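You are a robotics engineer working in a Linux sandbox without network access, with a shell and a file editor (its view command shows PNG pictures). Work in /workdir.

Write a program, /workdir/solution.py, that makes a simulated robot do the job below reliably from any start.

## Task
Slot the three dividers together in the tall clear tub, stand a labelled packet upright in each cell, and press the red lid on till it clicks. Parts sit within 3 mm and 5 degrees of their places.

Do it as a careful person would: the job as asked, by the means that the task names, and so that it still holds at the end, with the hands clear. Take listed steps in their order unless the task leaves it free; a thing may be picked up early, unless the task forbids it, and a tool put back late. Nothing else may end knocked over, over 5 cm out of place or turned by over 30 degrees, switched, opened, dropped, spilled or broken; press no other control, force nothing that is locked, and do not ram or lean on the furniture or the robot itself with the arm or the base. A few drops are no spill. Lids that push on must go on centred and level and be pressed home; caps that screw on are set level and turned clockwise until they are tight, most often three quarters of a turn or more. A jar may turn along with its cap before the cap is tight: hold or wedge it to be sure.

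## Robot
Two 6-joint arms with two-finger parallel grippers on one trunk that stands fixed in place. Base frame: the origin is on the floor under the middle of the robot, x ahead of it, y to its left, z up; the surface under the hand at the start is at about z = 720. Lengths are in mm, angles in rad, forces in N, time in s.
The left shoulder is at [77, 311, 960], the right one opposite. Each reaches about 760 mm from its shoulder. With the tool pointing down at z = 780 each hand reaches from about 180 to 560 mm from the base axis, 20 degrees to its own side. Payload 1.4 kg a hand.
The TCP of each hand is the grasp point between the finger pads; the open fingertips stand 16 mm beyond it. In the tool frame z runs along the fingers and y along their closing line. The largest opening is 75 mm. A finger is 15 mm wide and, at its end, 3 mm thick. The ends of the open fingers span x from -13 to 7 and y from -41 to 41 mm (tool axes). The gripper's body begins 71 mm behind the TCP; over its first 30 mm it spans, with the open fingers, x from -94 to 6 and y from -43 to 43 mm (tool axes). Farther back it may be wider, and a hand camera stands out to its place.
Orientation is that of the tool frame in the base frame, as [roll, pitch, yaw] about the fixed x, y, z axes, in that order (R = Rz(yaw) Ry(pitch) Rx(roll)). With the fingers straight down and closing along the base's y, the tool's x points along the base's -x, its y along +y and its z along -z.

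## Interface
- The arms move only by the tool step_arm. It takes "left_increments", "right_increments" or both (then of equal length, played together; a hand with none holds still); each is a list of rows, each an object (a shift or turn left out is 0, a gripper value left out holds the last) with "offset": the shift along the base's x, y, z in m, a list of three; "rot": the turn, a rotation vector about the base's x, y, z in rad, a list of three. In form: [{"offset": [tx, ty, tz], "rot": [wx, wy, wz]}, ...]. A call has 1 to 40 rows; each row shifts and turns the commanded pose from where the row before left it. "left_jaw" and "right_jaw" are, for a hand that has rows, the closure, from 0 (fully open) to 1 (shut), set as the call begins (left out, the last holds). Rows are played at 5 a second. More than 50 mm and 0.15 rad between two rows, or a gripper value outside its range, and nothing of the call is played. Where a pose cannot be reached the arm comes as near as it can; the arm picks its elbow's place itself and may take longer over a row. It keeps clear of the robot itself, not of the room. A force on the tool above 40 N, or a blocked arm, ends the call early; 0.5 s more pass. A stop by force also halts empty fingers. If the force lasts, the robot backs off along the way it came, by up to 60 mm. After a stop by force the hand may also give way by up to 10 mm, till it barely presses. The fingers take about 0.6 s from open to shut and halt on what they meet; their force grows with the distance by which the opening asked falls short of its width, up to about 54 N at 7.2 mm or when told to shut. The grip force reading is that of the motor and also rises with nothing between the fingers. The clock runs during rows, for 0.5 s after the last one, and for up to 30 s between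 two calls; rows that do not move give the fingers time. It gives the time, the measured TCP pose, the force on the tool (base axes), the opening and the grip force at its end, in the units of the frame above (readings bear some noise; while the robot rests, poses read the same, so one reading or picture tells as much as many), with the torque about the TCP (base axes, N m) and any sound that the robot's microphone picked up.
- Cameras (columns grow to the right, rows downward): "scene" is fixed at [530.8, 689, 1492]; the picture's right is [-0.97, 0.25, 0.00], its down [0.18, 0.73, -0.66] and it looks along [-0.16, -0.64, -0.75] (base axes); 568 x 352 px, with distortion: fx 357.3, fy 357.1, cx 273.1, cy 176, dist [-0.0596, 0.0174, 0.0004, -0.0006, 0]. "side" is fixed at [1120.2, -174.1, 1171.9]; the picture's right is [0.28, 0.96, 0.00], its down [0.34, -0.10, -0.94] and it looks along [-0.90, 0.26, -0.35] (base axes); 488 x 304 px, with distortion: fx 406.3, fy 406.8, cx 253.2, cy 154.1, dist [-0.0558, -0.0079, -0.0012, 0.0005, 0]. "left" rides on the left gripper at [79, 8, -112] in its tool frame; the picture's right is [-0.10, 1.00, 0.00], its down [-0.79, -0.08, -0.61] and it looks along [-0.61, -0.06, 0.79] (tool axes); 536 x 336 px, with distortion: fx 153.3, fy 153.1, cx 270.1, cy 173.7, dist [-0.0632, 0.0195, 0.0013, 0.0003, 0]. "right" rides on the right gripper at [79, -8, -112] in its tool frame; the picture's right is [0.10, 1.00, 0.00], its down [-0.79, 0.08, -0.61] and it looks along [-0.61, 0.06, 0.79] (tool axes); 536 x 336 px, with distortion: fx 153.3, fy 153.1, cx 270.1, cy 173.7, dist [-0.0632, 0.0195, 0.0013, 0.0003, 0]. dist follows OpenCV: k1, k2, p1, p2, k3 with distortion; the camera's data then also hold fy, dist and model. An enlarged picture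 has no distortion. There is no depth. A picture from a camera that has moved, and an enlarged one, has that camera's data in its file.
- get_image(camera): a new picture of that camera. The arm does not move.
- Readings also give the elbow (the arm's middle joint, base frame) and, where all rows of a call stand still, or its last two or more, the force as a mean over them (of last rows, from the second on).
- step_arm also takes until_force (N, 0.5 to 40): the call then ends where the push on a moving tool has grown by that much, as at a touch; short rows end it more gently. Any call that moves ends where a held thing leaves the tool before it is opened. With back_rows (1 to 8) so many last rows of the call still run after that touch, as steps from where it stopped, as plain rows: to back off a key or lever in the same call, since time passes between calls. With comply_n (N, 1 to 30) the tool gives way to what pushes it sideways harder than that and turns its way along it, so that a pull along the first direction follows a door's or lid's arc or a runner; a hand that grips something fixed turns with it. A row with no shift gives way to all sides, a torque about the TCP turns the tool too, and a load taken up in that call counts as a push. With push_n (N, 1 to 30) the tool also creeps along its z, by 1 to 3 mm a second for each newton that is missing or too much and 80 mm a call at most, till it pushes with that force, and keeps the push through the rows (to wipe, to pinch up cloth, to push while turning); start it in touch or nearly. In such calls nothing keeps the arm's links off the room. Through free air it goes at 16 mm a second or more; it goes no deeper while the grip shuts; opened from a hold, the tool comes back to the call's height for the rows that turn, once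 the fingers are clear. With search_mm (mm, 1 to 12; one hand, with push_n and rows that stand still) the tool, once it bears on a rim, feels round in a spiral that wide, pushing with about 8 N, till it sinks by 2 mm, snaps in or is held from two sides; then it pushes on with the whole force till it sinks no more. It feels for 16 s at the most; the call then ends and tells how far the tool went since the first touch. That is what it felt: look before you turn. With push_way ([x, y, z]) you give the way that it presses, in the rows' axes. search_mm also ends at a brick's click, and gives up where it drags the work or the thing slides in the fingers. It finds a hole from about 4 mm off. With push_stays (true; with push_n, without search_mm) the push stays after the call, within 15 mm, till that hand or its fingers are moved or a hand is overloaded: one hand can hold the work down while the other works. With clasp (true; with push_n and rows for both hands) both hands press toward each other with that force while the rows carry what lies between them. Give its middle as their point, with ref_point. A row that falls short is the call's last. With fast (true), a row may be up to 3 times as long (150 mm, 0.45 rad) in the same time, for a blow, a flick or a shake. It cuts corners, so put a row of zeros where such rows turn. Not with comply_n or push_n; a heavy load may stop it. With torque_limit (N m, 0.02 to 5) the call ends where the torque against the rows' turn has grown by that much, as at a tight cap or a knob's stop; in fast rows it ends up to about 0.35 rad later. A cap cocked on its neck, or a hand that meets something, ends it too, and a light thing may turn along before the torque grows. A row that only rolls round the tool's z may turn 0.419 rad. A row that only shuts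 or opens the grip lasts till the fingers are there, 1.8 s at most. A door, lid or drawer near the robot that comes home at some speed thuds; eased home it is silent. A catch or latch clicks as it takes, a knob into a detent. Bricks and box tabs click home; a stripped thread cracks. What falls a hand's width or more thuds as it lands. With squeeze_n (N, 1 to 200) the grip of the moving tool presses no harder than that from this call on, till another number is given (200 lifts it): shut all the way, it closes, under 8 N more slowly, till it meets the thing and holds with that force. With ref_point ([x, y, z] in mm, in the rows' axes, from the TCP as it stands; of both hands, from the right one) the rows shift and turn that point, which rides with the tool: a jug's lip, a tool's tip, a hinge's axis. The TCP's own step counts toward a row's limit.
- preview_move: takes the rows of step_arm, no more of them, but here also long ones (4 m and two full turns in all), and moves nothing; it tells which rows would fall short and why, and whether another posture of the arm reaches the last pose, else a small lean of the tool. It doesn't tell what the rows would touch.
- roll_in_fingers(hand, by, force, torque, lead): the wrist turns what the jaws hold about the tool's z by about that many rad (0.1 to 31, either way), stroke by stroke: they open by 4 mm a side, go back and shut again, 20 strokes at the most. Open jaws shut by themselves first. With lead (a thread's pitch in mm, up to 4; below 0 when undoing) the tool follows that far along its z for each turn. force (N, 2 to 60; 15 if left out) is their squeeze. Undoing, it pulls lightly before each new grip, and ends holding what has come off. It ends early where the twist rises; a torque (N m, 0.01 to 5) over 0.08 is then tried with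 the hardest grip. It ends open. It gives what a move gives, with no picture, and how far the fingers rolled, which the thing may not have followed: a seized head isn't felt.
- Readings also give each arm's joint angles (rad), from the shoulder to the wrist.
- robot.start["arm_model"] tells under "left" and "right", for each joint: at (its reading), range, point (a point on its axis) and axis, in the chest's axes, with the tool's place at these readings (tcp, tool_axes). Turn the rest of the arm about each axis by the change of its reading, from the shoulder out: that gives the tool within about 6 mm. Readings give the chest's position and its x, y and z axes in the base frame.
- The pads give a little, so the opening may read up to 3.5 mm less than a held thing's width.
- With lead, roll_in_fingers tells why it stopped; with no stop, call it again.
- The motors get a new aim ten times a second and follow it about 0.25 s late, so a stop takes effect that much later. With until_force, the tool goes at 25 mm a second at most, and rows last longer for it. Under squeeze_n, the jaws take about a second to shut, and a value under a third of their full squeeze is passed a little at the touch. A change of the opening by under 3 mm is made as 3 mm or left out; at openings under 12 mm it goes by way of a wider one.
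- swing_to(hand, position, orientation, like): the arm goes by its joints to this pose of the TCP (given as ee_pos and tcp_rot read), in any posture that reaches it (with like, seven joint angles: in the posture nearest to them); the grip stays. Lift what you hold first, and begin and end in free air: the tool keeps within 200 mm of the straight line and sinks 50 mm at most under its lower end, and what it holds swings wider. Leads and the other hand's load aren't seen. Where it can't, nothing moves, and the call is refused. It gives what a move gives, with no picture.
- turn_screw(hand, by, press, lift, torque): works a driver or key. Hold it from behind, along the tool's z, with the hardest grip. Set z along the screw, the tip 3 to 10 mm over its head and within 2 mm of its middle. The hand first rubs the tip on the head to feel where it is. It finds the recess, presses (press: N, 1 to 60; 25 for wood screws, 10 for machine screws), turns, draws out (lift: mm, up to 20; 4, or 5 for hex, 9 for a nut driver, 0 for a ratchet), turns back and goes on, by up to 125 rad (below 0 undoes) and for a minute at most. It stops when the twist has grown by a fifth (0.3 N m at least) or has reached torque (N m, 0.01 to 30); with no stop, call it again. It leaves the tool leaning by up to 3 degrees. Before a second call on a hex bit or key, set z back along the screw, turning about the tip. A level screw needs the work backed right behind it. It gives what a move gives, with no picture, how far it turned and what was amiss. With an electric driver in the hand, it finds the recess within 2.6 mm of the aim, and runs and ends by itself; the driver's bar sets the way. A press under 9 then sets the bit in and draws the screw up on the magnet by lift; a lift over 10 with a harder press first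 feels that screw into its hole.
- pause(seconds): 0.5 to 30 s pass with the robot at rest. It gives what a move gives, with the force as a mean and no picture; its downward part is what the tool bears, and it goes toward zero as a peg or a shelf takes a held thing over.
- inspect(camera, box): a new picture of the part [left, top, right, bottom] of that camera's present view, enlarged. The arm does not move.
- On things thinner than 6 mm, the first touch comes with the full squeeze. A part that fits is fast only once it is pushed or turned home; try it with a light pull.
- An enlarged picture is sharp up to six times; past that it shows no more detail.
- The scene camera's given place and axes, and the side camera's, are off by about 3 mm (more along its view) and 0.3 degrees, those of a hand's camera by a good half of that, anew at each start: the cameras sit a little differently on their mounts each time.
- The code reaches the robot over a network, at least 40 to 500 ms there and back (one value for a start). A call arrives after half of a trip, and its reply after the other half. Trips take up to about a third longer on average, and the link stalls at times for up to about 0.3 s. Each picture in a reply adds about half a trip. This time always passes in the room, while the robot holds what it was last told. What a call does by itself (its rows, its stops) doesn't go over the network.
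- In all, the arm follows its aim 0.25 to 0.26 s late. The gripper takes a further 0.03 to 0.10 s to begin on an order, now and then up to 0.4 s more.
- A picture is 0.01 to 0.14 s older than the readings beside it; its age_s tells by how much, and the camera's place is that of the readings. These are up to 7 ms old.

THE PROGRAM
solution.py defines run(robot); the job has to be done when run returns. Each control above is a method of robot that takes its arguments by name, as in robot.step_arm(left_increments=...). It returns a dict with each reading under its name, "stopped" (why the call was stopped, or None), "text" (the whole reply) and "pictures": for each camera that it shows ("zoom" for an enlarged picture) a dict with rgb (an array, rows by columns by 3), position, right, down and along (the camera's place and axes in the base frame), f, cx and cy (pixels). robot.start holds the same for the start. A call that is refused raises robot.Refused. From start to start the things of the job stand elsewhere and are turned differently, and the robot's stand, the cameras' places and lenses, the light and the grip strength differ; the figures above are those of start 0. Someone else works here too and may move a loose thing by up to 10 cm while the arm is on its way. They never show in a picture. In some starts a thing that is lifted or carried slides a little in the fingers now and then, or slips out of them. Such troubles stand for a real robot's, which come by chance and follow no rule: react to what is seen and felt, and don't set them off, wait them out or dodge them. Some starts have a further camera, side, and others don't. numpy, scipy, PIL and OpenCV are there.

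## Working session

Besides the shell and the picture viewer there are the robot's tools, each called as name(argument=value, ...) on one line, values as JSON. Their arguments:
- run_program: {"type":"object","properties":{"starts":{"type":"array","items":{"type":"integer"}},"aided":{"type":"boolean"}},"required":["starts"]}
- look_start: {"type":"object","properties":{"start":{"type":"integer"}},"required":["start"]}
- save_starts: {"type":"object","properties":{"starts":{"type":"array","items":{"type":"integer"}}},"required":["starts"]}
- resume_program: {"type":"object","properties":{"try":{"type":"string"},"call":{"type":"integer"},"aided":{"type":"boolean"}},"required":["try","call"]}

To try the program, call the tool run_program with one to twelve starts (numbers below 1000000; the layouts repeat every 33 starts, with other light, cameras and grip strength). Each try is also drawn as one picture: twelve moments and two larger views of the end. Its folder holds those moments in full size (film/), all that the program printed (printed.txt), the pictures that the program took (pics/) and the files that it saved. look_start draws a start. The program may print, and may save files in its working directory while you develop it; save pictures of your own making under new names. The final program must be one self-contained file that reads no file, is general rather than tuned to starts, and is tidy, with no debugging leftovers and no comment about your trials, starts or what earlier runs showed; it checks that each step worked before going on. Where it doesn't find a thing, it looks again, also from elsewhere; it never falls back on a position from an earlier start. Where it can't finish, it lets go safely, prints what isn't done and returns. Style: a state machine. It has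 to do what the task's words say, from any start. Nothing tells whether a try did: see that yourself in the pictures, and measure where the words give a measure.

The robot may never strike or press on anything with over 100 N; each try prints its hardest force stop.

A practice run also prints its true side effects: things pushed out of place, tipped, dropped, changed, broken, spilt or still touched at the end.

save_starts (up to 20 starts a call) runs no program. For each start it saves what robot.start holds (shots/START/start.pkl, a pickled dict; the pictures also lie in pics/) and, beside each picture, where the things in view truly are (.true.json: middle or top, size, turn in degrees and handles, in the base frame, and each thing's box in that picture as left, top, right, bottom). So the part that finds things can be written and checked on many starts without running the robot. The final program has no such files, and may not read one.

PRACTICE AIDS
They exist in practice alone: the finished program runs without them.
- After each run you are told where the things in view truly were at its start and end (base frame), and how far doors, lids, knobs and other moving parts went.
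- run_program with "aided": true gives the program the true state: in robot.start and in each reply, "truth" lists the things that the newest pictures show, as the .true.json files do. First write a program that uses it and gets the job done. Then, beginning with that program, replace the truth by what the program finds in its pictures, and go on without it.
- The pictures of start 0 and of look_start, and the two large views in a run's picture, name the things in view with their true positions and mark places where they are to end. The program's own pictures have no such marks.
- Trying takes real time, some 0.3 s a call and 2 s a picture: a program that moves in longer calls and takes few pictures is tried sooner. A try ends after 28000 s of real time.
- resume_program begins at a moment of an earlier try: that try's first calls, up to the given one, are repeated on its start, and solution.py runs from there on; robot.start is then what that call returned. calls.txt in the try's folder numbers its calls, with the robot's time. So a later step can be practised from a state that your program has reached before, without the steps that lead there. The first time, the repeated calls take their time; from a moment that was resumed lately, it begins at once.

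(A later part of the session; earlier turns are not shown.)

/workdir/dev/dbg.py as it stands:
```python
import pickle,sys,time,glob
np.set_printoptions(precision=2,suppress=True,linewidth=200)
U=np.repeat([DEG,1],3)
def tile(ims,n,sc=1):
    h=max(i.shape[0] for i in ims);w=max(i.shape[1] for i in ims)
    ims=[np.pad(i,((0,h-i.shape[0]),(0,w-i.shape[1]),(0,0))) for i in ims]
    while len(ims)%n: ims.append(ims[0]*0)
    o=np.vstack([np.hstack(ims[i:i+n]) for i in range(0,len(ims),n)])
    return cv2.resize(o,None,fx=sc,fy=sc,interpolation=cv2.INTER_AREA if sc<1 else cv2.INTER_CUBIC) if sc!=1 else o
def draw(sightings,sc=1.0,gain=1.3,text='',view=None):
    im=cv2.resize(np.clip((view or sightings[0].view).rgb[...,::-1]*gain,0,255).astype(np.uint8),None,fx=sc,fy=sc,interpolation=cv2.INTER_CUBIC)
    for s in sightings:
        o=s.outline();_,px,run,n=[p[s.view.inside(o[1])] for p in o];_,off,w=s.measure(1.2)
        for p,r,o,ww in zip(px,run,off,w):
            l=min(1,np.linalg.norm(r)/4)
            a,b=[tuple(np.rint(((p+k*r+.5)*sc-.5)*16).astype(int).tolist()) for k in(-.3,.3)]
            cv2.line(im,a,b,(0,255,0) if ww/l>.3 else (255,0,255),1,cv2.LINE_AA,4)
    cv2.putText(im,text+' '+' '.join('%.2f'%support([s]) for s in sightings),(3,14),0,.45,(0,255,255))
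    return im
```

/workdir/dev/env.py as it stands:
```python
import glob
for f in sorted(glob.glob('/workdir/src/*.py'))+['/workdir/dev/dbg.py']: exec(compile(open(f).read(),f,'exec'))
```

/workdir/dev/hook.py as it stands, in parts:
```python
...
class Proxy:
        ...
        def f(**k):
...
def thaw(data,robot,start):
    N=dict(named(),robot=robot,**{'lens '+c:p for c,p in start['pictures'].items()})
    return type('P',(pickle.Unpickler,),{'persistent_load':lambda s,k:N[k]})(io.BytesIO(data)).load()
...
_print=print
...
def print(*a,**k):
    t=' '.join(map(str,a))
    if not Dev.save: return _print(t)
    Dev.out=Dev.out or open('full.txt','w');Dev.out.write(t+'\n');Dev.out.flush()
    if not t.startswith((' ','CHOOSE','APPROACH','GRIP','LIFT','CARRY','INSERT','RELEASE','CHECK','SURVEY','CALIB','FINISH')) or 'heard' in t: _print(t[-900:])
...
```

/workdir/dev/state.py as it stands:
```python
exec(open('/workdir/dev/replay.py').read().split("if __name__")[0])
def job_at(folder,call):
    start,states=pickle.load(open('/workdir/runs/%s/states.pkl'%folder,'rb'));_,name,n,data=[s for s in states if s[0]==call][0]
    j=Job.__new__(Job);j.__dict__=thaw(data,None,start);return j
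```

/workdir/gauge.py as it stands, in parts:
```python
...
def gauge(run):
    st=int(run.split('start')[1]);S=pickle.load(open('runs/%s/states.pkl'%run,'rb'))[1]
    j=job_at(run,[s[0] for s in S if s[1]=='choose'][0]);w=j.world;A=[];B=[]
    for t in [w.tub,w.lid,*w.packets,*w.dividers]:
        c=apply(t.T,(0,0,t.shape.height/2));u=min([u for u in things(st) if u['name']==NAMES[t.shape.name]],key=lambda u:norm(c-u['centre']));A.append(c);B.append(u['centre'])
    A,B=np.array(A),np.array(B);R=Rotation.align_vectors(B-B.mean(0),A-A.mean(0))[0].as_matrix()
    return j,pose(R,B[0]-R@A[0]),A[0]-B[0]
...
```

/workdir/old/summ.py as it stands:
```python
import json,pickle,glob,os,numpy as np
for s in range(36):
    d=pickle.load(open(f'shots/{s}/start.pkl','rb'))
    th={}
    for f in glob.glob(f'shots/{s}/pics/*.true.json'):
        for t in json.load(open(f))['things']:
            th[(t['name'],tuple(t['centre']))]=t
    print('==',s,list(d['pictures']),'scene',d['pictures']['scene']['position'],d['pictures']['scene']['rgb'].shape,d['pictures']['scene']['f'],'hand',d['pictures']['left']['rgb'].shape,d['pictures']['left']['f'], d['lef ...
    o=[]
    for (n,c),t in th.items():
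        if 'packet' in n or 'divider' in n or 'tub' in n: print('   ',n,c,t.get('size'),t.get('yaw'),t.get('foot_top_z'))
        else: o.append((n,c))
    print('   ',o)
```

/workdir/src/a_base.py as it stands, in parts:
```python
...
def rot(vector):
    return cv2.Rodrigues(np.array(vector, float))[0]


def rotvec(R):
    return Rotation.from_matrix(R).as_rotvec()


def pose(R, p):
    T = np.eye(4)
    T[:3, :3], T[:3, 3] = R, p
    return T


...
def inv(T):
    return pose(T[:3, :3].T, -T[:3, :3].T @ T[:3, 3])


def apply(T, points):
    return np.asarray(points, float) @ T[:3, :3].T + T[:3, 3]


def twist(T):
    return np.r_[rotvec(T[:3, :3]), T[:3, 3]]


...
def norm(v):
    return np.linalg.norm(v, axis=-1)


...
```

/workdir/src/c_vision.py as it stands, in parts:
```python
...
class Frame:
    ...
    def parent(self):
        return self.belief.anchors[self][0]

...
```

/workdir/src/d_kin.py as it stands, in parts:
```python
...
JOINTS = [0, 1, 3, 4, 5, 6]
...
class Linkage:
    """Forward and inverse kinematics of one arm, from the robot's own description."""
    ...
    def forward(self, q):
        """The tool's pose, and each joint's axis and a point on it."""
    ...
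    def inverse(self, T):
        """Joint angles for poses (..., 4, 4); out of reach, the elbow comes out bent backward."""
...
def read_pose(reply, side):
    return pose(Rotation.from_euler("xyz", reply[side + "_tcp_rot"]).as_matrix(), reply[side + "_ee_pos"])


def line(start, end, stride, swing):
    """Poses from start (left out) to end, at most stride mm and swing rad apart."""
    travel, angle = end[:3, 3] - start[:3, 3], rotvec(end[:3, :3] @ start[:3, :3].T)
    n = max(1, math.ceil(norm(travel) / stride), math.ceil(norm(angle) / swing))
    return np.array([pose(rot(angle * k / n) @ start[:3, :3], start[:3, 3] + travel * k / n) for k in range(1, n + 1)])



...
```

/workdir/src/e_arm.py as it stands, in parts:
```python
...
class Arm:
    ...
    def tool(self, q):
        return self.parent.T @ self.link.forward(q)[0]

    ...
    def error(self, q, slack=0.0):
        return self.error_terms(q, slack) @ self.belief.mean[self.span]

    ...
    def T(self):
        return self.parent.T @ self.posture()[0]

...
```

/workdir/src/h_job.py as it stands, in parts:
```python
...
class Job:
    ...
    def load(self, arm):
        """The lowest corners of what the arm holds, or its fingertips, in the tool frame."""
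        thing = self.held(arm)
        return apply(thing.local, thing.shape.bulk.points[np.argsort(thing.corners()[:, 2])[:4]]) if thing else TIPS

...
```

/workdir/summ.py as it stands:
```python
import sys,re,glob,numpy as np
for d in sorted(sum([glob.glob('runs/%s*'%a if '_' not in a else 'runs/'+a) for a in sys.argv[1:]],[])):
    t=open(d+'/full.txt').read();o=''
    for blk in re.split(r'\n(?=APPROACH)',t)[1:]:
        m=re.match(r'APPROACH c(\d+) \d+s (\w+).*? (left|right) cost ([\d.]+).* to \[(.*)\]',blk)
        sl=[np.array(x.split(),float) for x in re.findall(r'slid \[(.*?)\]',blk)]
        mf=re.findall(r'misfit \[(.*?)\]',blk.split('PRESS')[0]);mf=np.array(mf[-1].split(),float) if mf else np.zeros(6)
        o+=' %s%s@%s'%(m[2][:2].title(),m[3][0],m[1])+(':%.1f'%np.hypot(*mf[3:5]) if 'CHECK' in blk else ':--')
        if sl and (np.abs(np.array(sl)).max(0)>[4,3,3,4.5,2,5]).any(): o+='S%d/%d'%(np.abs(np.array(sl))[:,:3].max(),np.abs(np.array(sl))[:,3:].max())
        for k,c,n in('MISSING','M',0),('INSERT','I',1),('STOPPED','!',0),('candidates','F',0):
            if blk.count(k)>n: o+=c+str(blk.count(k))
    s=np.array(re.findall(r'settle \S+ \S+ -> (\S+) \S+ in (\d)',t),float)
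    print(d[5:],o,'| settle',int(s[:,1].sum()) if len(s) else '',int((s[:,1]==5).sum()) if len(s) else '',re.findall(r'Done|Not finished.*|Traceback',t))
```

```bash
cd /workdir && python3 - <<'E'
exec(open('dev/env.py').read())
for st in (0,8,11,13,14,19,20,23):
    s=pickle.load(open('shots/%d/start.pkl'%st,'rb'))
    for side in 'right','left':
        k=Linkage(s['arm_model'][side],np.round(s['chest position']));q=np.array(s[side+'_joint angles'])[JOINTS]
        print(st,side[0],k.base,np.array([k.shoulder,k.upper,k.fore,k.neck,k.straight]),k.wrist,k.axes[0],twist(inv(k.forward(q)[0])@read_pose(s,side))/U)
L=pickle.load(open('runs/020_start19/log.pkl','rb'));s=L[0][2];k=Linkage(s['arm_model']['right'],np.round(s['chest position']))
for n,a,r in L[9:12]+L[17:20]+L[24:28]:
    q=np.array(r['right_joint angles'])[JOINTS];print(q*1000,twist(inv(k.forward(q)[0])@read_pose(r,'right'))/U,r['right_mean force'],r['right_ft_torque'])
E
```

```text
0 r [  60. -300.  960.] [ 19.97 264.03 252.22  73.99   0.24] [ -43.95   -0.07 -166.28] [0. 0. 1.] [-0.01 -0.04  0.02  0.01  0.07  0.3 ]
0 l [ 60. 300. 960.] [ 19.95 263.97 252.26  74.01   0.24] [ -43.99    0.   -166.33] [ 0.  0. -1.] [-0.1  -0.05  0.02  0.13  0.3  -0.54]
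8 r [  60. -300.  960.] [ 20.   264.   252.17  74.     0.24] [ -44.02   -0.03 -166.31] [0. 0. 1.] [-0.11  0.06  0.09  0.53  0.03  0.22]
8 l [ 60. 300. 960.] [ 20.   263.98 252.16  74.03   0.24] [ -43.99   -0.   -166.3 ] [ 0.  0. -1.] [ 0.02 -0.01 -0.03 -0.5   0.03 -0.13]
11 r [  60. -300.  960.] [ 20.   263.98 252.23  74.06   0.24] [ -44.     -0.02 -166.32] [0. 0. 1.] [ 0.   -0.16 -0.09 -0.51  0.11 -0.2 ]
11 l [ 60. 300. 960.] [ 20.01 264.03 252.19  73.96   0.24] [ -44.05   -0.04 -166.33] [ 0.  0. -1.] [ 0.1  -0.16 -0.08 -0.65 -0.03 -0.1 ]
13 r [  60. -300.  960.] [ 19.95 264.05 252.24  74.04   0.24] [ -44.02   -0.02 -166.29] [0. 0. 1.] [-0.01  0.03  0.02 -0.1  -0.15  0.4 ]
13 l [ 60. 300. 960.] [ 19.95 263.99 252.24  74.03   0.24] [ -43.91   -0.06 -166.32] [ 0.  0. -1.] [ 0.03 -0.11 -0.04 -0.59 -0.13 -0.34]
14 r [  60. -300.  960.] [ 19.96 264.05 252.29  74.07   0.24] [ -43.95   -0.04 -166.26] [0. 0. 1.] [-0.02 -0.04 -0.04 -0.04 -0.14  0.1 ]
14 l [ 60. 300. 960.] [ 20.03 264.02 252.2   74.06   0.24] [ -44.03    0.01 -166.25] [ 0.  0. -1.] [-0.04  0.02 -0.02  0.16  0.11 -0.07]
19 r [  60. -300.  960.] [ 19.96 264.03 252.3   73.98   0.24] [ -43.97    0.01 -166.38] [0. 0. 1.] [-0.04 -0.08  0.02 -0.24 -0.1  -0.32]
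19 l [ 60. 300. 960.] [ 20.04 263.98 252.23  74.01   0.24] [ -44.02    0.03 -166.33] [ 0.  0. -1.] [-0.12 -0.04 -0.04  0.04 -0.09  0.21]
20 r [  60. -300.  960.] [ 20.01 264.02 252.19  73.96   0.24] [ -44.02   -0.01 -166.32] [0. 0. 1.] [-0.06 -0.11  0.02 -0.1  -0.12 -0.29]
20 l [ 60. 300. 960.] [ 19.97 264.01 252.22  73.95   0.24] [ -43.99   -0.   -166.35] [ 0.  0. -1.] [-0.04 -0.13 -0.04 -0.32  0.21 -0.06]
23 r [  60. -300.  960.] [ 20.   264.04 252.25  73.94   0.24] [ -43.93    0.03 -166.38] [0. 0. 1.] [-0.04 -0.08  0.04 -0.08  0.19  0.06]
23 l [ 60. 300. 960.] [ 19.99 264.03 252.28  73.97   0.24] [ -43.99   -0.03 -166.29] [ 0.  0. -1.] [ 0.04 -0.03  0.02 -0.23 -0.22 -0.13]
[  223.   588.  1004.  1395.  1396. -1656.] [-0.04 -0.03 -0.07 -0.13 -0.19  0.2 ] [-9.34, -2.03, -3.9] [0.08, -0.02, -0.05]
[  225.   590.   998.  1443.  1401. -1656.] [-0.04 -0.03 -0.    0.01  0.27 -0.02] [-6.99, -1.58, -2.96] [0.07, -0.02, -0.07]
[  225.   590.   998.  1468.  1400. -1656.] [ 0.03 -0.05  0.    0.28  0.06 -0.14] [-2.36, -0.44, -0.91] [0.1, -0.14, -0.03]
[  222.   576.   674.  1384.  1405. -1658.] [-0.07  0.04  0.02  0.32  0.2  -0.26] [-8.13, -1.69, -6.33] [0.01, -0.05, -0.03]
[  222.   579.   667.  1422.  1405. -1658.] [-0.04 -0.03 -0.04 -0.03  0.09 -0.17] [-0.58, 0.08, 0.68] [0.03, -0.06, -0.05]
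[  222.   579.   670.  1436.  1403. -1658.] [ 0.01  0.06 -0.02  0.07 -0.18 -0.15] [-7.39, -1.25, -5.95] [0.12, -0.32, -0.02]
[  227.   934.   641.  1351.  1403. -1656.] [-0.   -0.02 -0.03  0.13  0.04 -0.23] [-2.41, -0.86, -0.76] [0.07, -0.05, 0.02]
[  227.   935.   648.  1386.  1401. -1658.] [-0.12  0.1   0.07  0.6   0.44  0.16] [-5.69, -1.81, -2.33] [0.11, -0.11, -0.01]
[  227.   941.   641.  1398.  1401. -1658.] [-0.06  0.05  0.04  0.33  0.18  0.02] [4.73, 0.93, 0.88] [0.06, -0.26, 0.02]
[  227.   939.   651.  1400.  1400. -1658.] [ 0.09  0.1  -0.05  0.29 -0.35 -0.27] [-2.8, -0.72, -2.77] [0.18, -0.51, 0.02]
```

```bash
cd /workdir && cat > drift.py <<'E'
exec(open('gauge.py').read().split("if __name__")[0])
def lags(run):
    j,G,e=gauge(run);A={a.side:a for a in j.world.arms};R=[]
    for side,q0,aims,q,F,Tq,c in pickle.load(open('runs/%s/moves.pkl'%run,'rb')):
        a=A[side];ph=lambda q:a.link.inverse(G@a.tool(q+a.error(q)))
        R.append(dict(c=c,side=side,n=len(aims),q0=q0,q=q,aim=aims[-1],p0=ph(q0),p=ph(q),paim=ph(aims[-1]),pmin=min(ph(x)[2] for x in aims),qmin=aims[:,2].min(),pos=a.link.forward(aims[-1])[0][:3,3],d=(a.link.forward(aims[-1])[0]-a.link.forward(q)[0])[:3,3]))
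    return R
if __name__=='__main__':
    for r in lags(sys.argv[1]):
        if int(sys.argv[2])<=r['c']<=int(sys.argv[3]) and r['side'][0]==sys.argv[4]: _print(r['c'],r['n'],r['pos'].round(),r['d'].round(1),((r['aim']-r['q'])*1e3).round().astype(int),((r['paim']-r['p'])*1e3).round().astype(int),'min %.2f %.2f'%(r['qmin'],r['pmin']))
E
python3 drift.py 017_start15 60 166 l | tr -s ' '
```

```text
62 31 [399. 22. 950.] [0.6 1.9 7.6] [ -8 -28 17 -13 -12 -15] [ -8 -29 17 -13 -12 -15] min 1.29 1.27
66 30 [ 285. 359. 1025.] [-4.6 -1.8 -0.6] [-12 -12 14 10 -14 -12] [-12 -12 14 10 -15 -12] min 1.74 1.73
69 47 [504. 45. 856.] [ 6.6 -4. -3.7] [ 5 18 -9 -29 16 8] [ 5 18 -9 -29 16 8] min 1.41 1.39
73 7 [502. 59. 815.] [ -1. 7.5 -14.7] [ -7 23 16 -18 15 1] [ -7 23 16 -18 15 1] min 1.43 1.41
77 4 [498. 53. 817.] [ -4.1 1.9 -11.5] [-1 26 -6 13 -7 -1] [-2 26 -7 13 -7 -1] min 1.48 1.46
78 11 [495. 50. 784.] [ -5.9 1.8 -14.3] [ 8 20 22 -22 15 -1] [ 8 20 22 -22 15 -1] min 1.49 1.47
80 13 [509. 54. 907.] [ 5.6 0.9 20.6] [ -5 -29 -24 16 4 -9] [ -5 -29 -24 16 4 -9] min 1.32 1.30
84 19 [438. -89. 888.] [ 0. -1.6 -5.1] [ 8 28 -33 20 22 15] [ 8 29 -35 22 22 15] min 0.83 0.79
91 14 [435. -88. 859.] [ -2. 1.2 -14.1] [ 5 19 18 -16 14 8] [ 5 19 18 -16 14 8] min 0.87 0.83
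92 4 [438. -85. 873.] [ 1.1 2.1 -0.2] [ 2 5 -7 7 19 -10] [ 2 5 -7 7 19 -10] min 0.91 0.87
93 4 [443. -89. 875.] [ 3.2 1.2 -2.6] [ 0 4 5 -13 20 1] [ 0 4 5 -13 20 1] min 0.91 0.87
94 4 [439. -83. 859.] [-0.6 5.7 -9.4] [ 0 11 15 -1 19 0] [-1 10 15 -1 19 1] min 0.91 0.87
95 4 [440. -87. 884.] [ 0.7 1.1 14.2] [ 0 -26 -5 15 7 1] [ 0 -26 -4 15 7 1] min 0.90 0.86
96 4 [439. -87. 886.] [ 0.2 1.4 15.8] [ 0 -29 -5 19 7 1] [ 0 -29 -5 19 7 1] min 0.90 0.86
100 27 [440. -81. 776.] [ -2.3 6.7 -16.1] [ -6 14 36 -32 -4 -8] [ -6 13 37 -32 -4 -8] min 0.91 0.88
105 11 [449. -85. 880.] [ 3.6 -0.3 21.7] [ -3 -43 3 1 5 -6] [ -2 -43 4 0 5 -6] min 0.93 0.90
111 19 [480. 87. 869.] [ 1.1 1.5 11.3] [ -7 -41 27 -20 -11 -13] [ -6 -41 28 -20 -11 -13] min 0.93 0.90
115 7 [467. 77. 816.] [ -7.3 -1.9 -11.7] [ 7 10 30 -23 -10 11] [ 6 10 30 -24 -10 10] min 1.39 1.37
119 4 [473. 82. 835.] [-1.5 2.4 6.9] [ 1 -27 20 -1 12 10] [ 1 -27 20 -2 12 10] min 1.47 1.45
120 4 [469. 83. 823.] [-5.4 3.1 -4.1] [ 0 -3 20 -1 3 0] [ 0 -3 21 -1 3 0] min 1.48 1.46
121 4 [469. 85. 823.] [-5.9 3.6 -4.5] [ 4 -4 23 -1 12 1] [ 3 -4 23 -1 12 1] min 1.48 1.46
122 4 [471. 83. 827.] [-2. 1.1 -0.1] [ 0 -3 4 7 3 10] [ 0 -3 4 7 3 10] min 1.47 1.45
123 11 [466. 84. 783.] [ -6.3 3.2 -13. ] [ -2 13 33 -28 -7 -1] [ -2 12 33 -28 -7 -1] min 1.48 1.47
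125 13 [476. 87. 908.] [ 5.1 1.4 19.1] [ -6 -38 -7 2 2 -8] [ -6 -38 -7 2 2 -8] min 1.31 1.30
129 22 [415. -59. 888.] [-3.5 -2.3 -5.7] [ 4 9 5 -2 -13 -10] [ 4 9 5 -2 -13 -10] min 0.84 0.81
136 15 [424. -52. 878.] [3.1 1.7 8.1] [-12 -34 33 -25 -17 -9] [-12 -35 35 -25 -17 -9] min 0.85 0.81
137 4 [422. -52. 882.] [ 2.6 0.4 11. ] [ -1 -23 1 -1 11 11] [ -1 -24 2 -1 12 11] min 0.93 0.90
138 4 [424. -56. 873.] [ 3.1 -0.5 -0.9] [ -3 -2 9 -20 1 1] [ -3 -3 10 -20 0 0] min 0.93 0.89
139 4 [421. -52. 869.] [ 0.1 3.3 -3.5] [ -2 -3 19 -10 8 3] [ -2 -4 20 -10 8 3] min 0.93 0.89
140 4 [416. -55. 868.] [-3.7 1.3 -4.7] [ -1 0 18 -5 -11 9] [ -1 -1 19 -6 -11 9] min 0.93 0.90
141 4 [418. -53. 868.] [-2.8 2.3 -5.3] [ 0 -2 24 -9 -2 2] [ 0 -3 25 -10 -2 2] min 0.93 0.90
145 4 [417. -57. 861.] [-2.6 -0.8 -6.1] [ -1 8 9 -8 -14 11] [ -1 8 9 -9 -14 11] min 0.92 0.89
146 4 [418. -58. 882.] [-0.4 -2. 12.1] [ 0 -33 15 -9 -10 3] [ 0 -33 16 -9 -10 3] min 0.92 0.88
147 4 [424. -58. 886.] [ 3.5 -1. 13.3] [ 0 -33 10 -13 8 0] [ 0 -33 12 -13 8 0] min 0.90 0.87
148 4 [418. -55. 872.] [-1.7 1.5 -0.3] [ -1 -12 23 -12 0 12] [ -1 -13 25 -12 0 12] min 0.91 0.88
149 4 [418. -55. 870.] [-0.8 0.8 -1.2] [ 0 -11 25 -17 -1 2] [ 0 -12 27 -18 -1 2] min 0.92 0.88
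153 28 [410. -58. 773.] [ -7.4 1.8 -13.3] [ 2 6 43 -36 -14 8] [ 2 6 44 -37 -14 8] min 0.92 0.88
158 11 [428. -60. 878.] [ 3.8 0.5 20.9] [ -6 -50 14 -4 -2 -7] [ -5 -51 16 -5 -2 -7] min 0.94 0.91
165 43 [ 285. 358. 1024.] [-5.4 0.4 1. ] [-27 -16 12 16 -22 -30] [-27 -16 13 16 -23 -30] min 0.95 0.91
```

```bash
cd /workdir && sed -n 3,5p runs/017_start15/calls.txt | cut -c1-250; python3 - <<'E'
exec(open('dev/env.py').read())
for run in '017_start15','017_start18','016_start6','017_start14':
  L=pickle.load(open('runs/%s/log.pkl'%run,'rb'));s=L[0][2]
  for side in 'left','right':
    P=read_pose(s,side);r4=np.zeros(3);n=0
    for c,(nm,k,r) in enumerate(L):
        if side+'_increments' in k:
            for row in k[side+'_increments']:
                o=np.array(row['offset']);P=pose(rot(row.get('rot',(0,0,0)))@P[:3,:3],P[:3,3]+o*1000);r4+=(o.round(4)-o)*1000;n+=1
            R=read_pose(r,side)
            if abs(R[2,3]-1020)<25 and abs(abs(R[1,3])-360)<20 and len(k[side+'_increments'])>3 and norm(k[side+'_increments'][-1]['offset'])==0: print(run,side[0],c,n,(R-P)[:3,3].round(1),(rotvec(R[:3,:3]@P[:3,:3].T)*1e3).round(),r4.round(1))
E
```

```text
3 6.7 s step_arm
4 10.7 s step_arm
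5 10.7 s inspect
017_start15 l 4 20 [ 3.4  5.3 -0.4] [15.  6. 18.] [-0.1  0.1  0.1]
017_start15 l 66 176 [4.6 2.  0.7] [15.  1. -0.] [-0.3 -0.4  0. ]
017_start15 r 2 21 [-0.4 -3.5 -0.3] [-10.  22. -19.] [-0.1  0.1 -0.2]
017_start15 r 504 1478 [ 1.8 -2.4 -4.8] [-13.   4.  -4.] [-1.7 -0.  -4.3]
017_start15 r 573 1602 [ 1.9 -2.4 -4.5] [-16.   0.  -5.] [-1.4 -0.  -4.2]
017_start18 l 4 20 [4.8 4.7 1.5] [12.  1. 13.] [ 0.1 -0.   0.1]
017_start18 l 66 175 [4.8 2.6 0.3] [15.  1.  2.] [ 0.1 -0.1  0.4]
017_start18 l 110 415 [1.8 2.1 1.1] [13.  2.  5.] [-1.3 -0.6  1. ]
017_start18 l 502 652 [ 5.6 -2.8  1.7] [ -8. -10.   1.] [-0.7 -1.   1.2]
017_start18 r 2 36 [-1.1 -0.9 -0. ] [-9. 19. -5.] [-0.  -0.1  0.2]
017_start18 r 52 201 [ 5.7 -3.4 -0.9] [-19.   4.  -6.] [ 0.5 -0.1 -0.4]
017_start18 r 457 1613 [ 6.4 -0.9 -6. ] [-14.   2.  -6.] [ 2.4  2.4 -5.7]
017_start18 r 517 1763 [ 5.8 -1.5 -6.9] [-12.   1.  -7.] [ 1.9  2.1 -5.7]
016_start6 l 4 22 [ 3.2  2.  -0.2] [11.  3.  1.] [0.1 0.2 0. ]
016_start6 l 66 168 [ 0.6  1.2 -7.1] [ 0. 24.  1.] [ 0.1 -0.1  0.3]
016_start6 r 2 22 [-1.3 -5.1 -1.3] [ -8.  22. -16.] [-0.1 -0.2  0. ]
016_start6 r 52 188 [ 4.2 -1.6 -0.4] [-15.   1.  -2.] [ 0.5  0.3 -0.1]
016_start6 r 522 1736 [ 6.7 -1.7 -3.8] [-16.   4.  -1.] [ 2.1  1.7 -3.9]
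017_start14 l 4 41 [ 1.4  2.2 -1.3] [14. 12.  6.] [-0.3  0.4 -0.3]
017_start14 l 66 193 [-0.2  1.4 -6.1] [ 4. 23.  0.] [-0.7  0.5 -0.2]
017_start14 l 523 437 [1.3 3.6 0.9] [14.  4.  5.] [-2.1  1.2 -0.1]
017_start14 r 2 30 [-0.1 -1.3  0.4] [-9. 15. -7.] [-0.2 -0.  -0. ]
017_start14 r 52 197 [ 4.8 -3.1  0.7] [-20.   1.  -6.] [-0.5  0.2  0.2]
017_start14 r 481 1901 [ 4.6  1.3 -0.4] [-15.   4.  -4.] [-0.6  3.9 -0.5]
017_start14 r 652 2344 [ 4.9  0.8 -0.4] [-22.   0.  -2.] [-0.7  3.5 -0.6]
```

```bash
cd /workdir && cat > drift.py <<'E'
exec(open('gauge.py').read().split("if __name__")[0])
def lags(run):
    j,G,e=gauge(run);L=pickle.load(open('runs/%s/log.pkl'%run,'rb'));s=L[0][2];R=[]
    S=[(x[0],x[1]) for x in pickle.load(open('runs/%s/states.pkl'%run,'rb'))[1]]
    for a in j.world.arms:
        side=a.side;P=read_pose(s,side);q=a.link.inverse(P);aim=q
        ph=lambda q:a.link.inverse(G@a.parent.T@a.link.forward(q+a.error(q))[0])
        for c,(nm,k,r) in enumerate(L):
            if nm!='step_arm': continue
            q0=q;aim0=aim;q=(a.link.inverse(read_pose(r,side))+np.array(r[side+'_joint angles'])[JOINTS])/2
            if side+'_increments' not in k: continue
            if r['stopped']: break
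            aims=[]
            for row in k[side+'_increments']:
                P=pose(rot(np.round(row.get('rot',(0,0,0)),4))@P[:3,:3],P[:3,3]+np.round(row['offset'],4)*1000);aims.append(P)
            aims=a.link.inverse(np.array(aims));aim=aims[-1]
            if side+'_jaw' in k or len(aims)<4 or norm(aims[-1]-aims[-3])>1e-3: continue
            R.append(dict(run=run,c=c,side=side,n=len(aims),q0=q0,q=q,aim=aim,p0=ph(q0),p=ph(q),paim=ph(aim),pfirst=ph(aims[0]),paim0=ph(aim0),v=ph(aim)-ph(aims[-4]),state=[x[1] for x in S if x[0]<c][-1],F=r[side+'_mean force']))
    return R
if __name__=='__main__':
    R=[]
    for r in sorted(sum([glob.glob('runs/%s*'%a) for a in sys.argv[1:]],[])): R+=lags(r[5:])
    pickle.dump(R,open('lags.pkl','wb'));_print(len(R))
E
python3 drift.py 016 017; cat > t10.py <<'E'
import pickle,numpy as np
np.set_printoptions(precision=1,suppress=True,linewidth=200)
R=pickle.load(open('lags.pkl','rb'));G=lambda k:np.array([r[k] for r in R])
free=(G('state')!='press')&((G('state')!='insert')|(G('n')<20))
key=np.array([r['run']+r['side'] for r in R]);mad=lambda x:1.48*np.median(np.abs(x-np.median(x)))
for nm,lag,d in ('read',G('aim')-G('q'),G('q')-G('q0')),('phys',G('paim')-G('p'),G('p')-G('p0')):
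  for kind,m in ('settle',G('n')==4),('slide',(G('n')>4)&np.isin(G('state'),('insert','grip'))),('fast',(G('n')>4)&~np.isin(G('state'),('insert','grip'))):
    o=nm+' '+kind.ljust(7)
    for j in range(6):
        for s in -1,1:
            k=free&m&(s*d[:,j]>0.004);x=lag[k,j]*1e3;r=x-np.array([np.median(x[key[k]==u]) for u in key[k]])
            o+=' %5.1f±%.1f(%.1f)'%(np.median(x),mad(x),mad(r))
        o+=' |'
    print(o)
E
python3 t10.py
```

```text
3529
read settle   -6.5±2.3(1.2)   5.6±3.0(0.7) | -21.7±9.9(6.6)  19.7±5.0(4.0) |  -6.0±10.0(7.9)   3.7±9.3(7.6) | -10.8±8.5(6.1)   7.6±5.9(5.3) | -10.9±4.4(2.7)  10.5±3.0(2.1) |  -8.5±3.8(2.1)   8.8±4.0(2.2) |
read slide    -6.5±1.7(1.3)   6.4±1.7(1.1) | -21.7±8.1(3.0)  20.1±5.1(4.4) | -21.1±17.5(0.0)  13.1±6.4(5.8) | -14.5±7.1(6.1)  19.6±1.5(0.7) |  -9.4±3.9(2.6)  10.8±3.2(2.0) |  -7.7±4.1(1.8)   8.2±3.1(2.0) |
read fast     -5.4±2.3(1.8)   5.2±2.5(2.0) | -20.8±10.7(10.2)  19.9±4.9(4.0) | -19.4±7.3(6.7)  12.7±4.8(3.7) | -13.2±5.6(4.9)  11.1±5.3(5.0) | -14.2±4.3(3.5)  12.6±3.7(2.8) |  -9.5±4.7(3.6)  10.9±3.9(2.6) |
phys settle   -6.5±2.2(1.2)   5.6±2.8(0.6) | -21.3±10.2(7.0)  19.5±5.9(4.5) |  -6.0±9.8(6.7)   4.5±10.9(6.8) | -10.7±8.8(6.4)   7.5±6.4(5.5) | -11.1±4.5(2.5)  10.6±3.0(2.4) |  -8.5±3.6(2.1)   8.8±3.8(2.1) |
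phys slide    -6.6±1.8(1.4)   6.3±1.8(1.1) | -22.9±24.9(5.4)  20.3±5.0(4.5) | -22.6±24.6(0.0)  12.7±6.4(6.0) | -14.5±7.0(6.2)  21.7±2.6(1.2) |  -9.3±3.8(2.4)  10.7±3.1(1.9) |  -8.1±3.5(2.0)   7.9±3.2(1.8) |
phys fast     -5.2±2.4(1.9)   5.0±2.4(2.0) | -20.9±11.0(10.2)  19.7±5.0(4.3) | -19.2±7.0(6.7)  13.0±4.9(4.1) | -13.1±5.4(4.8)  11.3±5.4(5.2) | -14.1±4.2(3.5)  12.6±3.7(2.8) | -10.1±4.8(3.4)  10.8±3.9(2.6) |
```

```bash
cd /workdir && cat > plot.py <<'E'
import cv2,numpy as np
def plot(x,y,xr,yr,title,col=None,W=420):
    im=np.full((W,W,3),255,np.uint8);f=lambda v,r:(np.asarray(v)-r[0])/(r[1]-r[0])*W
    for g in range(-100,101,10):
        c=(120,120,120) if g==0 else (225,225,225);cv2.line(im,(int(f(g,xr)),0),(int(f(g,xr)),W),c);cv2.line(im,(0,W-int(f(g,yr))),(W,W-int(f(g,yr))),c)
    for i,(a,b) in enumerate(zip(f(x,xr),W-f(y,yr))): cv2.circle(im,(int(a),int(b)),1,(0,0,0) if col is None else tuple(map(int,col[i])),-1)
    cv2.putText(im,title,(4,14),0,.5,(0,0,200));return im
E
rm -f v.png; python3 - <<'E'
exec(open('t10.py').read().split('for nm')[0])
from plot import *;from tile import tile
m=(G('n')==4);x=(G('aim')-G('q0'))[m]*1e3;y=(G('q')-G('q0'))[m]*1e3;x0=(G('paim0')-G('p0'))[m]*1e3
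cv2.imwrite('v.png',tile([plot(x[:,j],y[:,j],(-50,50),(-30,30),'joint %d'%j,[(255,0,0) if v<-6 else (0,0,255) if v>6 else (0,150,0) for v in x0[:,j]]) for j in range(6)],3))
E
```

```text
(no output)
```

View /workdir/v.png

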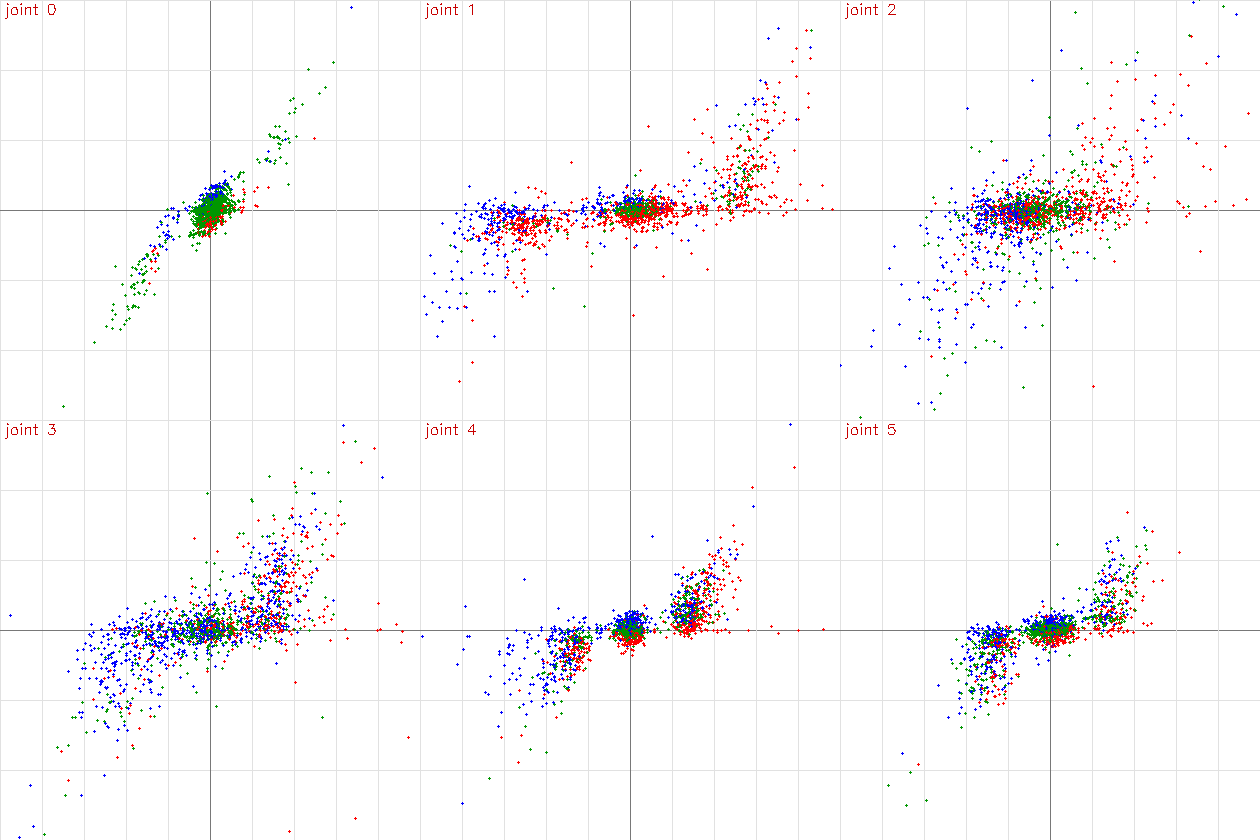

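```bash
cd /workdir && rm -f v.png; python3 - <<'E'
exec(open('t10.py').read().split('for nm')[0])
from plot import *;from tile import tile
lag=(G('paim')-G('p'))*1e3;d=(G('p')-G('p0'))*1e3;p=G('p');n=G('n');v=G('v')*1e3
reach=264*np.sin(p[:,1])+252*np.sin(p[:,1]+p[:,2]-.24)
ims=[]
for j in 1,2,3:
    k=free&(np.abs(d[:,j])>5)
    col=[((255,0,0) if a==4 else (255,200,0)) if b<0 else ((0,0,255) if a==4 else (0,170,255)) for a,b in zip(n[k],d[k,j])]
    ims.append(plot(reach[k]/10,lag[k,j],(10,55),(-50,50),'joint %d vs reach'%j,col))
for j,i in (1,2),(2,1),(3,2):
    k=free&(np.abs(d[:,j])>5)
    col=[((255,0,0) if a==4 else (255,200,0)) if b<0 else ((0,0,255) if a==4 else (0,170,255)) for a,b in zip(n[k],d[k,j])]
    ims.append(plot(lag[k,i],lag[k,j],(-50,50),(-50,50),'joint %d vs lag %d'%(j,i),col))
cv2.imwrite('v.png',tile(ims,3))
E
```

```text
(no output)
```

View /workdir/v.png

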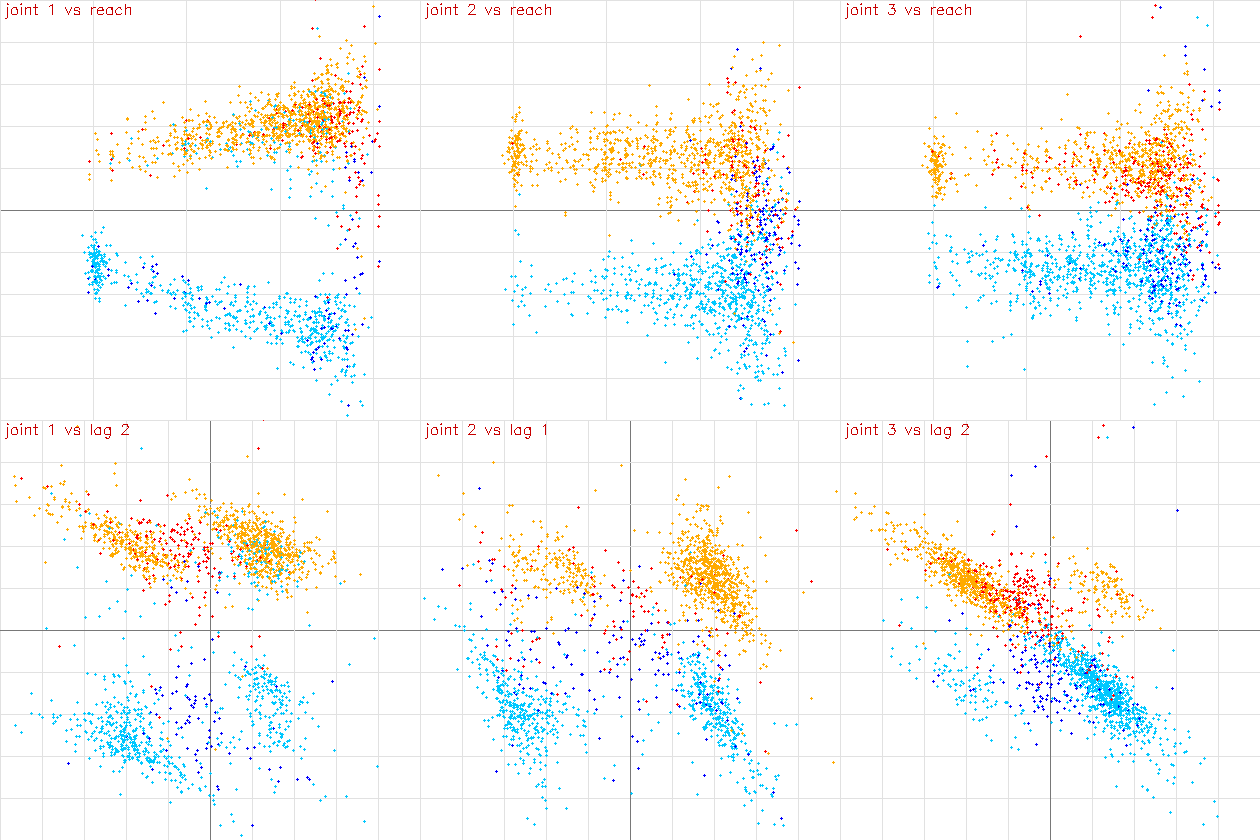

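```bash
cd /workdir && cat > t11.py <<'E'
exec(open('dev/env.py').read())
R=pickle.load(open('lags.pkl','rb'));s=pickle.load(open('shots/0/start.pkl','rb'));K={d:Linkage(s['arm_model'][d],np.round(s['chest position'])) for d in('left','right')}
R=[r for r in R if r['state']!='press' and (r['state']!='insert' or r['n']<20) and r['p'][2]>0.62 and r['p'][3]<1.5 and not(r['run']=='017_start17' and r['c']>196)]
for r in R:
    T,ax,pt=K[r['side']].forward(r['q']);r['J']=np.c_[70*ax,np.cross(ax,apply(T,(0,0,60))-pt)].T;r['reach']=norm((pt[3]-pt[1])[:2]);r['lever']=norm((apply(T,(-44,0,-120))-pt[1])[:2])
def ev(LE,scale,learn,decay,damp,lf=0.3,ls=0,clip=0.01,cross=0.25):
    E={'settle':[],'slide':[],'fast':[]};key=None
    for r in R:
        if key!=(r['run'],r['side']): key=(r['run'],r['side']);x=np.zeros((2,6))
        L=np.array(LE)*1e-3;L[:,1]*=scale(r);L=L+x
        kind='settle' if r['n']==4 else 'slide' if r['state'] in('insert','grip') else 'fast'
        if r['n']==4:
            pred=np.clip(r['q0'],r['aim']-L[1],r['aim']-L[0]);way=np.sign(r['aim']-r['q0']-L.mean(0))*(np.abs(r['aim']-r['q0']-L.mean(0))>0.3*(L[1]-L[0]))
        else:
            way=np.sign(r['aim']-r['q']);pred=r['aim']-np.where(way>0,L[1],L[0]);still=(np.abs(r['q']-r['q0'])<0.006)|(np.abs(r['aim']-r['q'])<0.25*(L[1]-L[0]))&(kind=='fast');pred[still]=r['q'][still];way[still]=0
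        short=pred-r['q'];E[kind].append((r['J']@short)[3:])
        x*=math.exp(-decay*norm(r['q']-r['q0']))
        J=r['J'];short=np.linalg.solve(J.T@J+damp**2*np.eye(6),J.T@J@short)
        x+=dict(settle=learn,slide=ls,fast=lf)[kind]*short.clip(-clip,clip)*((1-cross)*np.abs(way)+np.outer((-cross,cross),way))
    return ' '.join('%s %s'%(k,np.percentile(np.c_[norm(np.array(v)[:,:2]),np.abs(np.array(v)[:,2])],(50,95),axis=0).T.ravel().round(1)) for k,v in E.items())
old=[[-7.5,-17,-21,-10,-10,-10],[7.5,24,6,9,10,10]];new=[[-6.5,-28,-19,-14,-11,-9],[6.5,22,13,11.5,11,9]]
sc=lambda r:(r['lever']+50)/500
if __name__=='__main__':
    print('old',ev(old,lambda r:1,0.6,1,0))
    print('new0',ev(new,sc,0,1,0,0))
    for learn,decay,damp,lf,ls,cross in (0.6,1,0,.3,0,.25),(0.6,1,30,.3,0,.25),(0.3,.1,30,.1,0,.5),(0.3,.1,30,.1,.3,.5),(0.3,.1,0,.1,.3,.5),(0.5,.3,30,.15,.3,.5),(0.5,.3,30,.15,.3,.25),(0.2,0,0,.05,.2,.5),(0.2,0,0,.05,.2,.75):
        print((learn,decay,damp,lf,ls,cross),ev(new,sc,learn,decay,damp,lf,ls,cross=cross))
E
python3 t11.py
```

```text
old settle [1.1 3.6 0.8 4.6] slide [1.3 5.1 1.2 6.3] fast [1.7 3.6 1.8 6.5]
new0 settle [1.2 3.6 0.7 4. ] slide [1.  5.3 0.7 7.1] fast [1.2 2.8 0.8 3.4]
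(0.6, 1, 0, 0.3, 0, 0.25) settle [1.1 3.5 0.6 3.6] slide [1.  4.7 0.8 7. ] fast [1.3 3.1 0.9 3.7]
(0.6, 1, 30, 0.3, 0, 0.25) settle [1.  3.4 0.7 3.6] slide [1.  5.1 0.7 7. ] fast [1.3 3.  0.9 3.6]
(0.3, 0.1, 30, 0.1, 0, 0.5) settle [1.1 3.6 0.7 3.6] slide [1.  5.1 0.8 6.7] fast [1.2 2.9 0.8 3.6]
(0.3, 0.1, 30, 0.1, 0.3, 0.5) settle [1.1 3.6 0.7 3.7] slide [1.  5.1 0.8 6.7] fast [1.2 2.9 0.9 3.7]
(0.3, 0.1, 0, 0.1, 0.3, 0.5) settle [1.1 3.6 0.7 3.6] slide [1.  5.  0.8 6.7] fast [1.3 3.  0.9 3.8]
(0.5, 0.3, 30, 0.15, 0.3, 0.5) settle [1.1 3.4 0.6 3.6] slide [1.  5.  0.8 6.7] fast [1.3 3.  0.9 3.8]
(0.5, 0.3, 30, 0.15, 0.3, 0.25) settle [1.  3.4 0.6 3.6] slide [1.  4.8 0.8 6.8] fast [1.3 3.1 0.9 3.8]
(0.2, 0, 0, 0.05, 0.2, 0.5) settle [1.1 3.7 0.7 3.7] slide [1.  5.1 0.8 6.4] fast [1.2 3.  0.9 3.7]
(0.2, 0, 0, 0.05, 0.2, 0.75) settle [1.1 3.6 0.7 3.6] slide [1.  5.1 0.8 6.5] fast [1.2 3.  0.9 3.7]
```

```bash
cd /workdir && python3 - <<'E'
exec(open('t11.py').read().split("if __name__")[0])
import collections
B=collections.defaultdict(list)
for r in R:
    if r['n']!=4: continue
    L=np.array(new)*1e-3;L[:,1]*=sc(r);u=r['aim']-r['q0']-L.mean(0);way=np.sign(u)*(np.abs(u)>0.3*(L[1]-L[0]))
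    pred=np.clip(r['q0'],r['aim']-L[1],r['aim']-L[0]);e=r['J']@(r['q']-pred);k=K[r['side']];b=k.sense*r['q'][0];o=np.array([math.cos(b),math.sin(b),0]);t=np.array([-o[1],o[0],0])
    B[tuple(way[1:4].astype(int).tolist())].append((e[3:]@o,e[5],e[:3]@t/70e-3,e[3:]@t,*((r['paim0']-r['p0'])[1:4]*1e3)))
for k,v in sorted(B.items(),key=lambda x:-len(x[1]))[:12]: v=np.array(v);print(k,len(v),'mean',v[:,:4].mean(0),'sd',v[:,:4].std(0))
v=np.array(B[0,0,0]);print(np.corrcoef(v.T)[:3])
L=pickle.load(open('runs/017_start15/log.pkl','rb'))
for c in list(range(136,150)): 
    if L[c][0]=='step_arm': r=L[c][2];print(c,r['clock'],r['right_ee_pos'],r['right_tcp_rot'],r['left_ee_pos'],r['left_tcp_rot'])
E
```

```text
(0, 0, 1) 222 mean [ 0.01  0.26 -0.06  0.  ] sd [1.47 0.8  5.34 0.86]
(0, 0, -1) 148 mean [-0.09  0.16  0.3   0.07] sd [1.51 1.04 5.29 0.87]
(0, 1, 0) 118 mean [-0.38 -0.19  1.05  0.11] sd [1.27 1.12 3.74 0.81]
(-1, 0, 0) 109 mean [ 0.15  0.09 -0.3   0.36] sd [0.74 1.6  3.88 1.3 ]
(1, 0, 0) 99 mean [ 0.08 -0.05 -0.37  0.14] sd [0.98 2.17 4.97 0.77]
(0, 0, 0) 99 mean [ 0.09  0.13 -0.33  0.14] sd [0.47 0.6  1.87 1.07]
(-1, 0, 1) 83 mean [ 0.39  0.42 -1.35  0.08] sd [1.95 1.97 7.98 1.17]
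(-1, 0, -1) 74 mean [ 0.22  0.08 -0.26  0.1 ] sd [1.53 1.6  6.05 0.78]
(1, 0, 1) 69 mean [ 0.15  0.11 -0.6  -0.17] sd [1.6  2.17 6.93 1.03]
(0, -1, 1) 52 mean [ 0.53  0.71 -1.76  0.11] sd [1.14 1.68 3.8  0.84]
(-1, -1, 0) 46 mean [ 0.66  0.75 -2.24  0.21] sd [1.56 1.73 5.55 0.79]
(1, 0, -1) 41 mean [-1.7   0.38  5.17 -0.72] sd [ 3.9   3.58 13.95  0.94]
[[ 1.    0.41 -0.83  0.    0.14 -0.11  0.11]
 [ 0.41  1.   -0.49 -0.03  0.52  0.08 -0.06]
 [-0.83 -0.49  1.    0.14 -0.23 -0.1   0.04]]
136 203.2 [288.7, -359.5, 1022.3] [-3.128, 0.555, -2.07] [421.3, -53.8, 869.8] [-3.117, 0.344, 1.613]
137 204.6 [288.7, -359.5, 1022.4] [-3.128, 0.555, -2.07] [419.8, -52.8, 870.6] [-3.112, 0.339, 1.616]
138 205.9 [288.7, -359.5, 1022.4] [-3.128, 0.555, -2.07] [420.9, -55.5, 873.3] [-3.119, 0.346, 1.611]
139 207.3 [288.7, -359.4, 1022.4] [-3.128, 0.555, -2.07] [420.9, -55.5, 873.3] [-3.122, 0.342, 1.607]
140 208.6 [288.7, -359.4, 1022.4] [-3.128, 0.555, -2.07] [420.2, -56.1, 873.2] [-3.121, 0.344, 1.611]
141 210.0 [288.7, -359.4, 1022.4] [-3.128, 0.555, -2.07] [420.4, -55.7, 873.0] [-3.121, 0.342, 1.609]
145 212.4 [288.7, -359.4, 1022.4] [-3.128, 0.555, -2.07] [419.6, -55.8, 866.6] [-3.11, 0.335, 1.616]
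146 213.7 [288.7, -359.4, 1022.4] [-3.128, 0.555, -2.07] [418.9, -55.9, 870.0] [-3.105, 0.338, 1.614]
147 215.1 [288.7, -359.4, 1022.4] [-3.128, 0.555, -2.07] [420.5, -56.4, 872.7] [-3.114, 0.341, 1.612]
148 216.4 [288.7, -359.4, 1022.4] [-3.128, 0.555, -2.07] [420.2, -56.7, 872.2] [-3.112, 0.341, 1.614]
149 217.8 [288.7, -359.4, 1022.4] [-3.128, 0.555, -2.07] [419.3, -55.9, 871.7] [-3.107, 0.337, 1.614]
```

```bash
cd /workdir && cat > moved.py <<'E'
exec(open('dev/state.py').read())
import re,collections
C=collections.defaultdict(list)
for r in sorted(sum([glob.glob('runs/%s*'%a) for a in sys.argv[1:]],[])):
    start,S=pickle.load(open(r+'/states.pkl','rb'));prev=None;o=''
    for c,name,n,data in S:
        if name in('survey','calibrate'): continue
        w=thaw(data,None,start)['world'];cur=[(t.parent is None,t.T) for t in (w.tub,w.rest,*w.parts)]
        if prev:
            for t,(f0,A),(f1,B) in zip((w.tub,w.rest,*w.parts),prev,cur):
                d=twist(inv(A)@B)/U
                if f0 and f1 and (norm(d[3:])>6 or abs(d[2])>6): o+=' %s@%d(%s):%.0fmm/%.0f'%(t.shape.name[:6],c,name,norm(d[3:]),d[2])
        prev=cur
    if o: _print(r[5:],o)
    for m in re.finditer(r'CHECK c\d+ .*\n +look \d+ c\d+ \S+ (?:MISSING )?(\w+)[ d]* ([\d.]+) \((.*?)\)',open(r+'/full.txt').read()): C[m[1]].append(float(m[2]))
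for k,v in C.items(): _print(k,len(v),np.sort(v)[:8],np.median(v))
E
python3 moved.py 016 017; python3 summ.py 016 017 | grep -o '^[0-9_a-z]*\| [A-Za-z]*@[0-9]*:[-0-9.]*S[0-9/]*' | tr '\n' ' '
```

```text
016_start6  tub@596(insert):13mm/-0
016_start8  tub@580(insert):15mm/3
016_start9  tub@126(insert):31mm/-0
017_start11  packet@413(grip):2mm/8
017_start12  tub@71(grip):37mm/-0
017_start17  tub@184(lift):28mm/1 tub@233(follow_tub):7mm/0
017_start19  tub@502(recover):30mm/5
017_start23  tub@129(release):7mm/2
short 20 [0.5  0.51 0.54 0.58 0.63 0.63 0.64 0.67] 0.7
long 39 [0.52 0.53 0.56 0.58 0.59 0.6  0.61 0.62] 0.67
packet 112 [0.4  0.48 0.5  0.51 0.51 0.53 0.53 0.54] 0.64
lid 24 [0.15 0.85 0.88 0.89 0.9  0.9  0.91 0.91] 0.92
tub 4 [0.78 0.81 0.82 0.87] 0.815
016_start0 016_start1  Par@280:1.6S1/7 016_start10  Lol@104:5.1S1/8  Lol@185:1.3S3/1  Par@229:0.7S0/5 016_start5  Lol@147:1.0S3/8 016_start6  Shr@103:1.0S0/7  Lil@519:0.4S20/2 016_start7 016_start8  Par@283:0.8S2/8  Lil@492:0.3S31/6  Lir@557:0.1S3/3 016_start9 017_start11  Par@197:0.4S0/14  Par@320:0.9S2/8 017_start12  Par@330:1.7S1/5  Pal@424:0.4S5/2 017_start13 017_start14  Lir@520:4.6S3/2 017_start15  Par@207:1.4S3/2  Par@353:0.8S2/6 017_start16  Lor@146:0.1S0/5 017_start17  Lor@146:--S11/9 017_start18 017_start19  Lor@154:0.4S5/8  Par@351:0.9S3/8 017_start20 017_start22 017_start23  Shr@66:0.7S7/1 
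```

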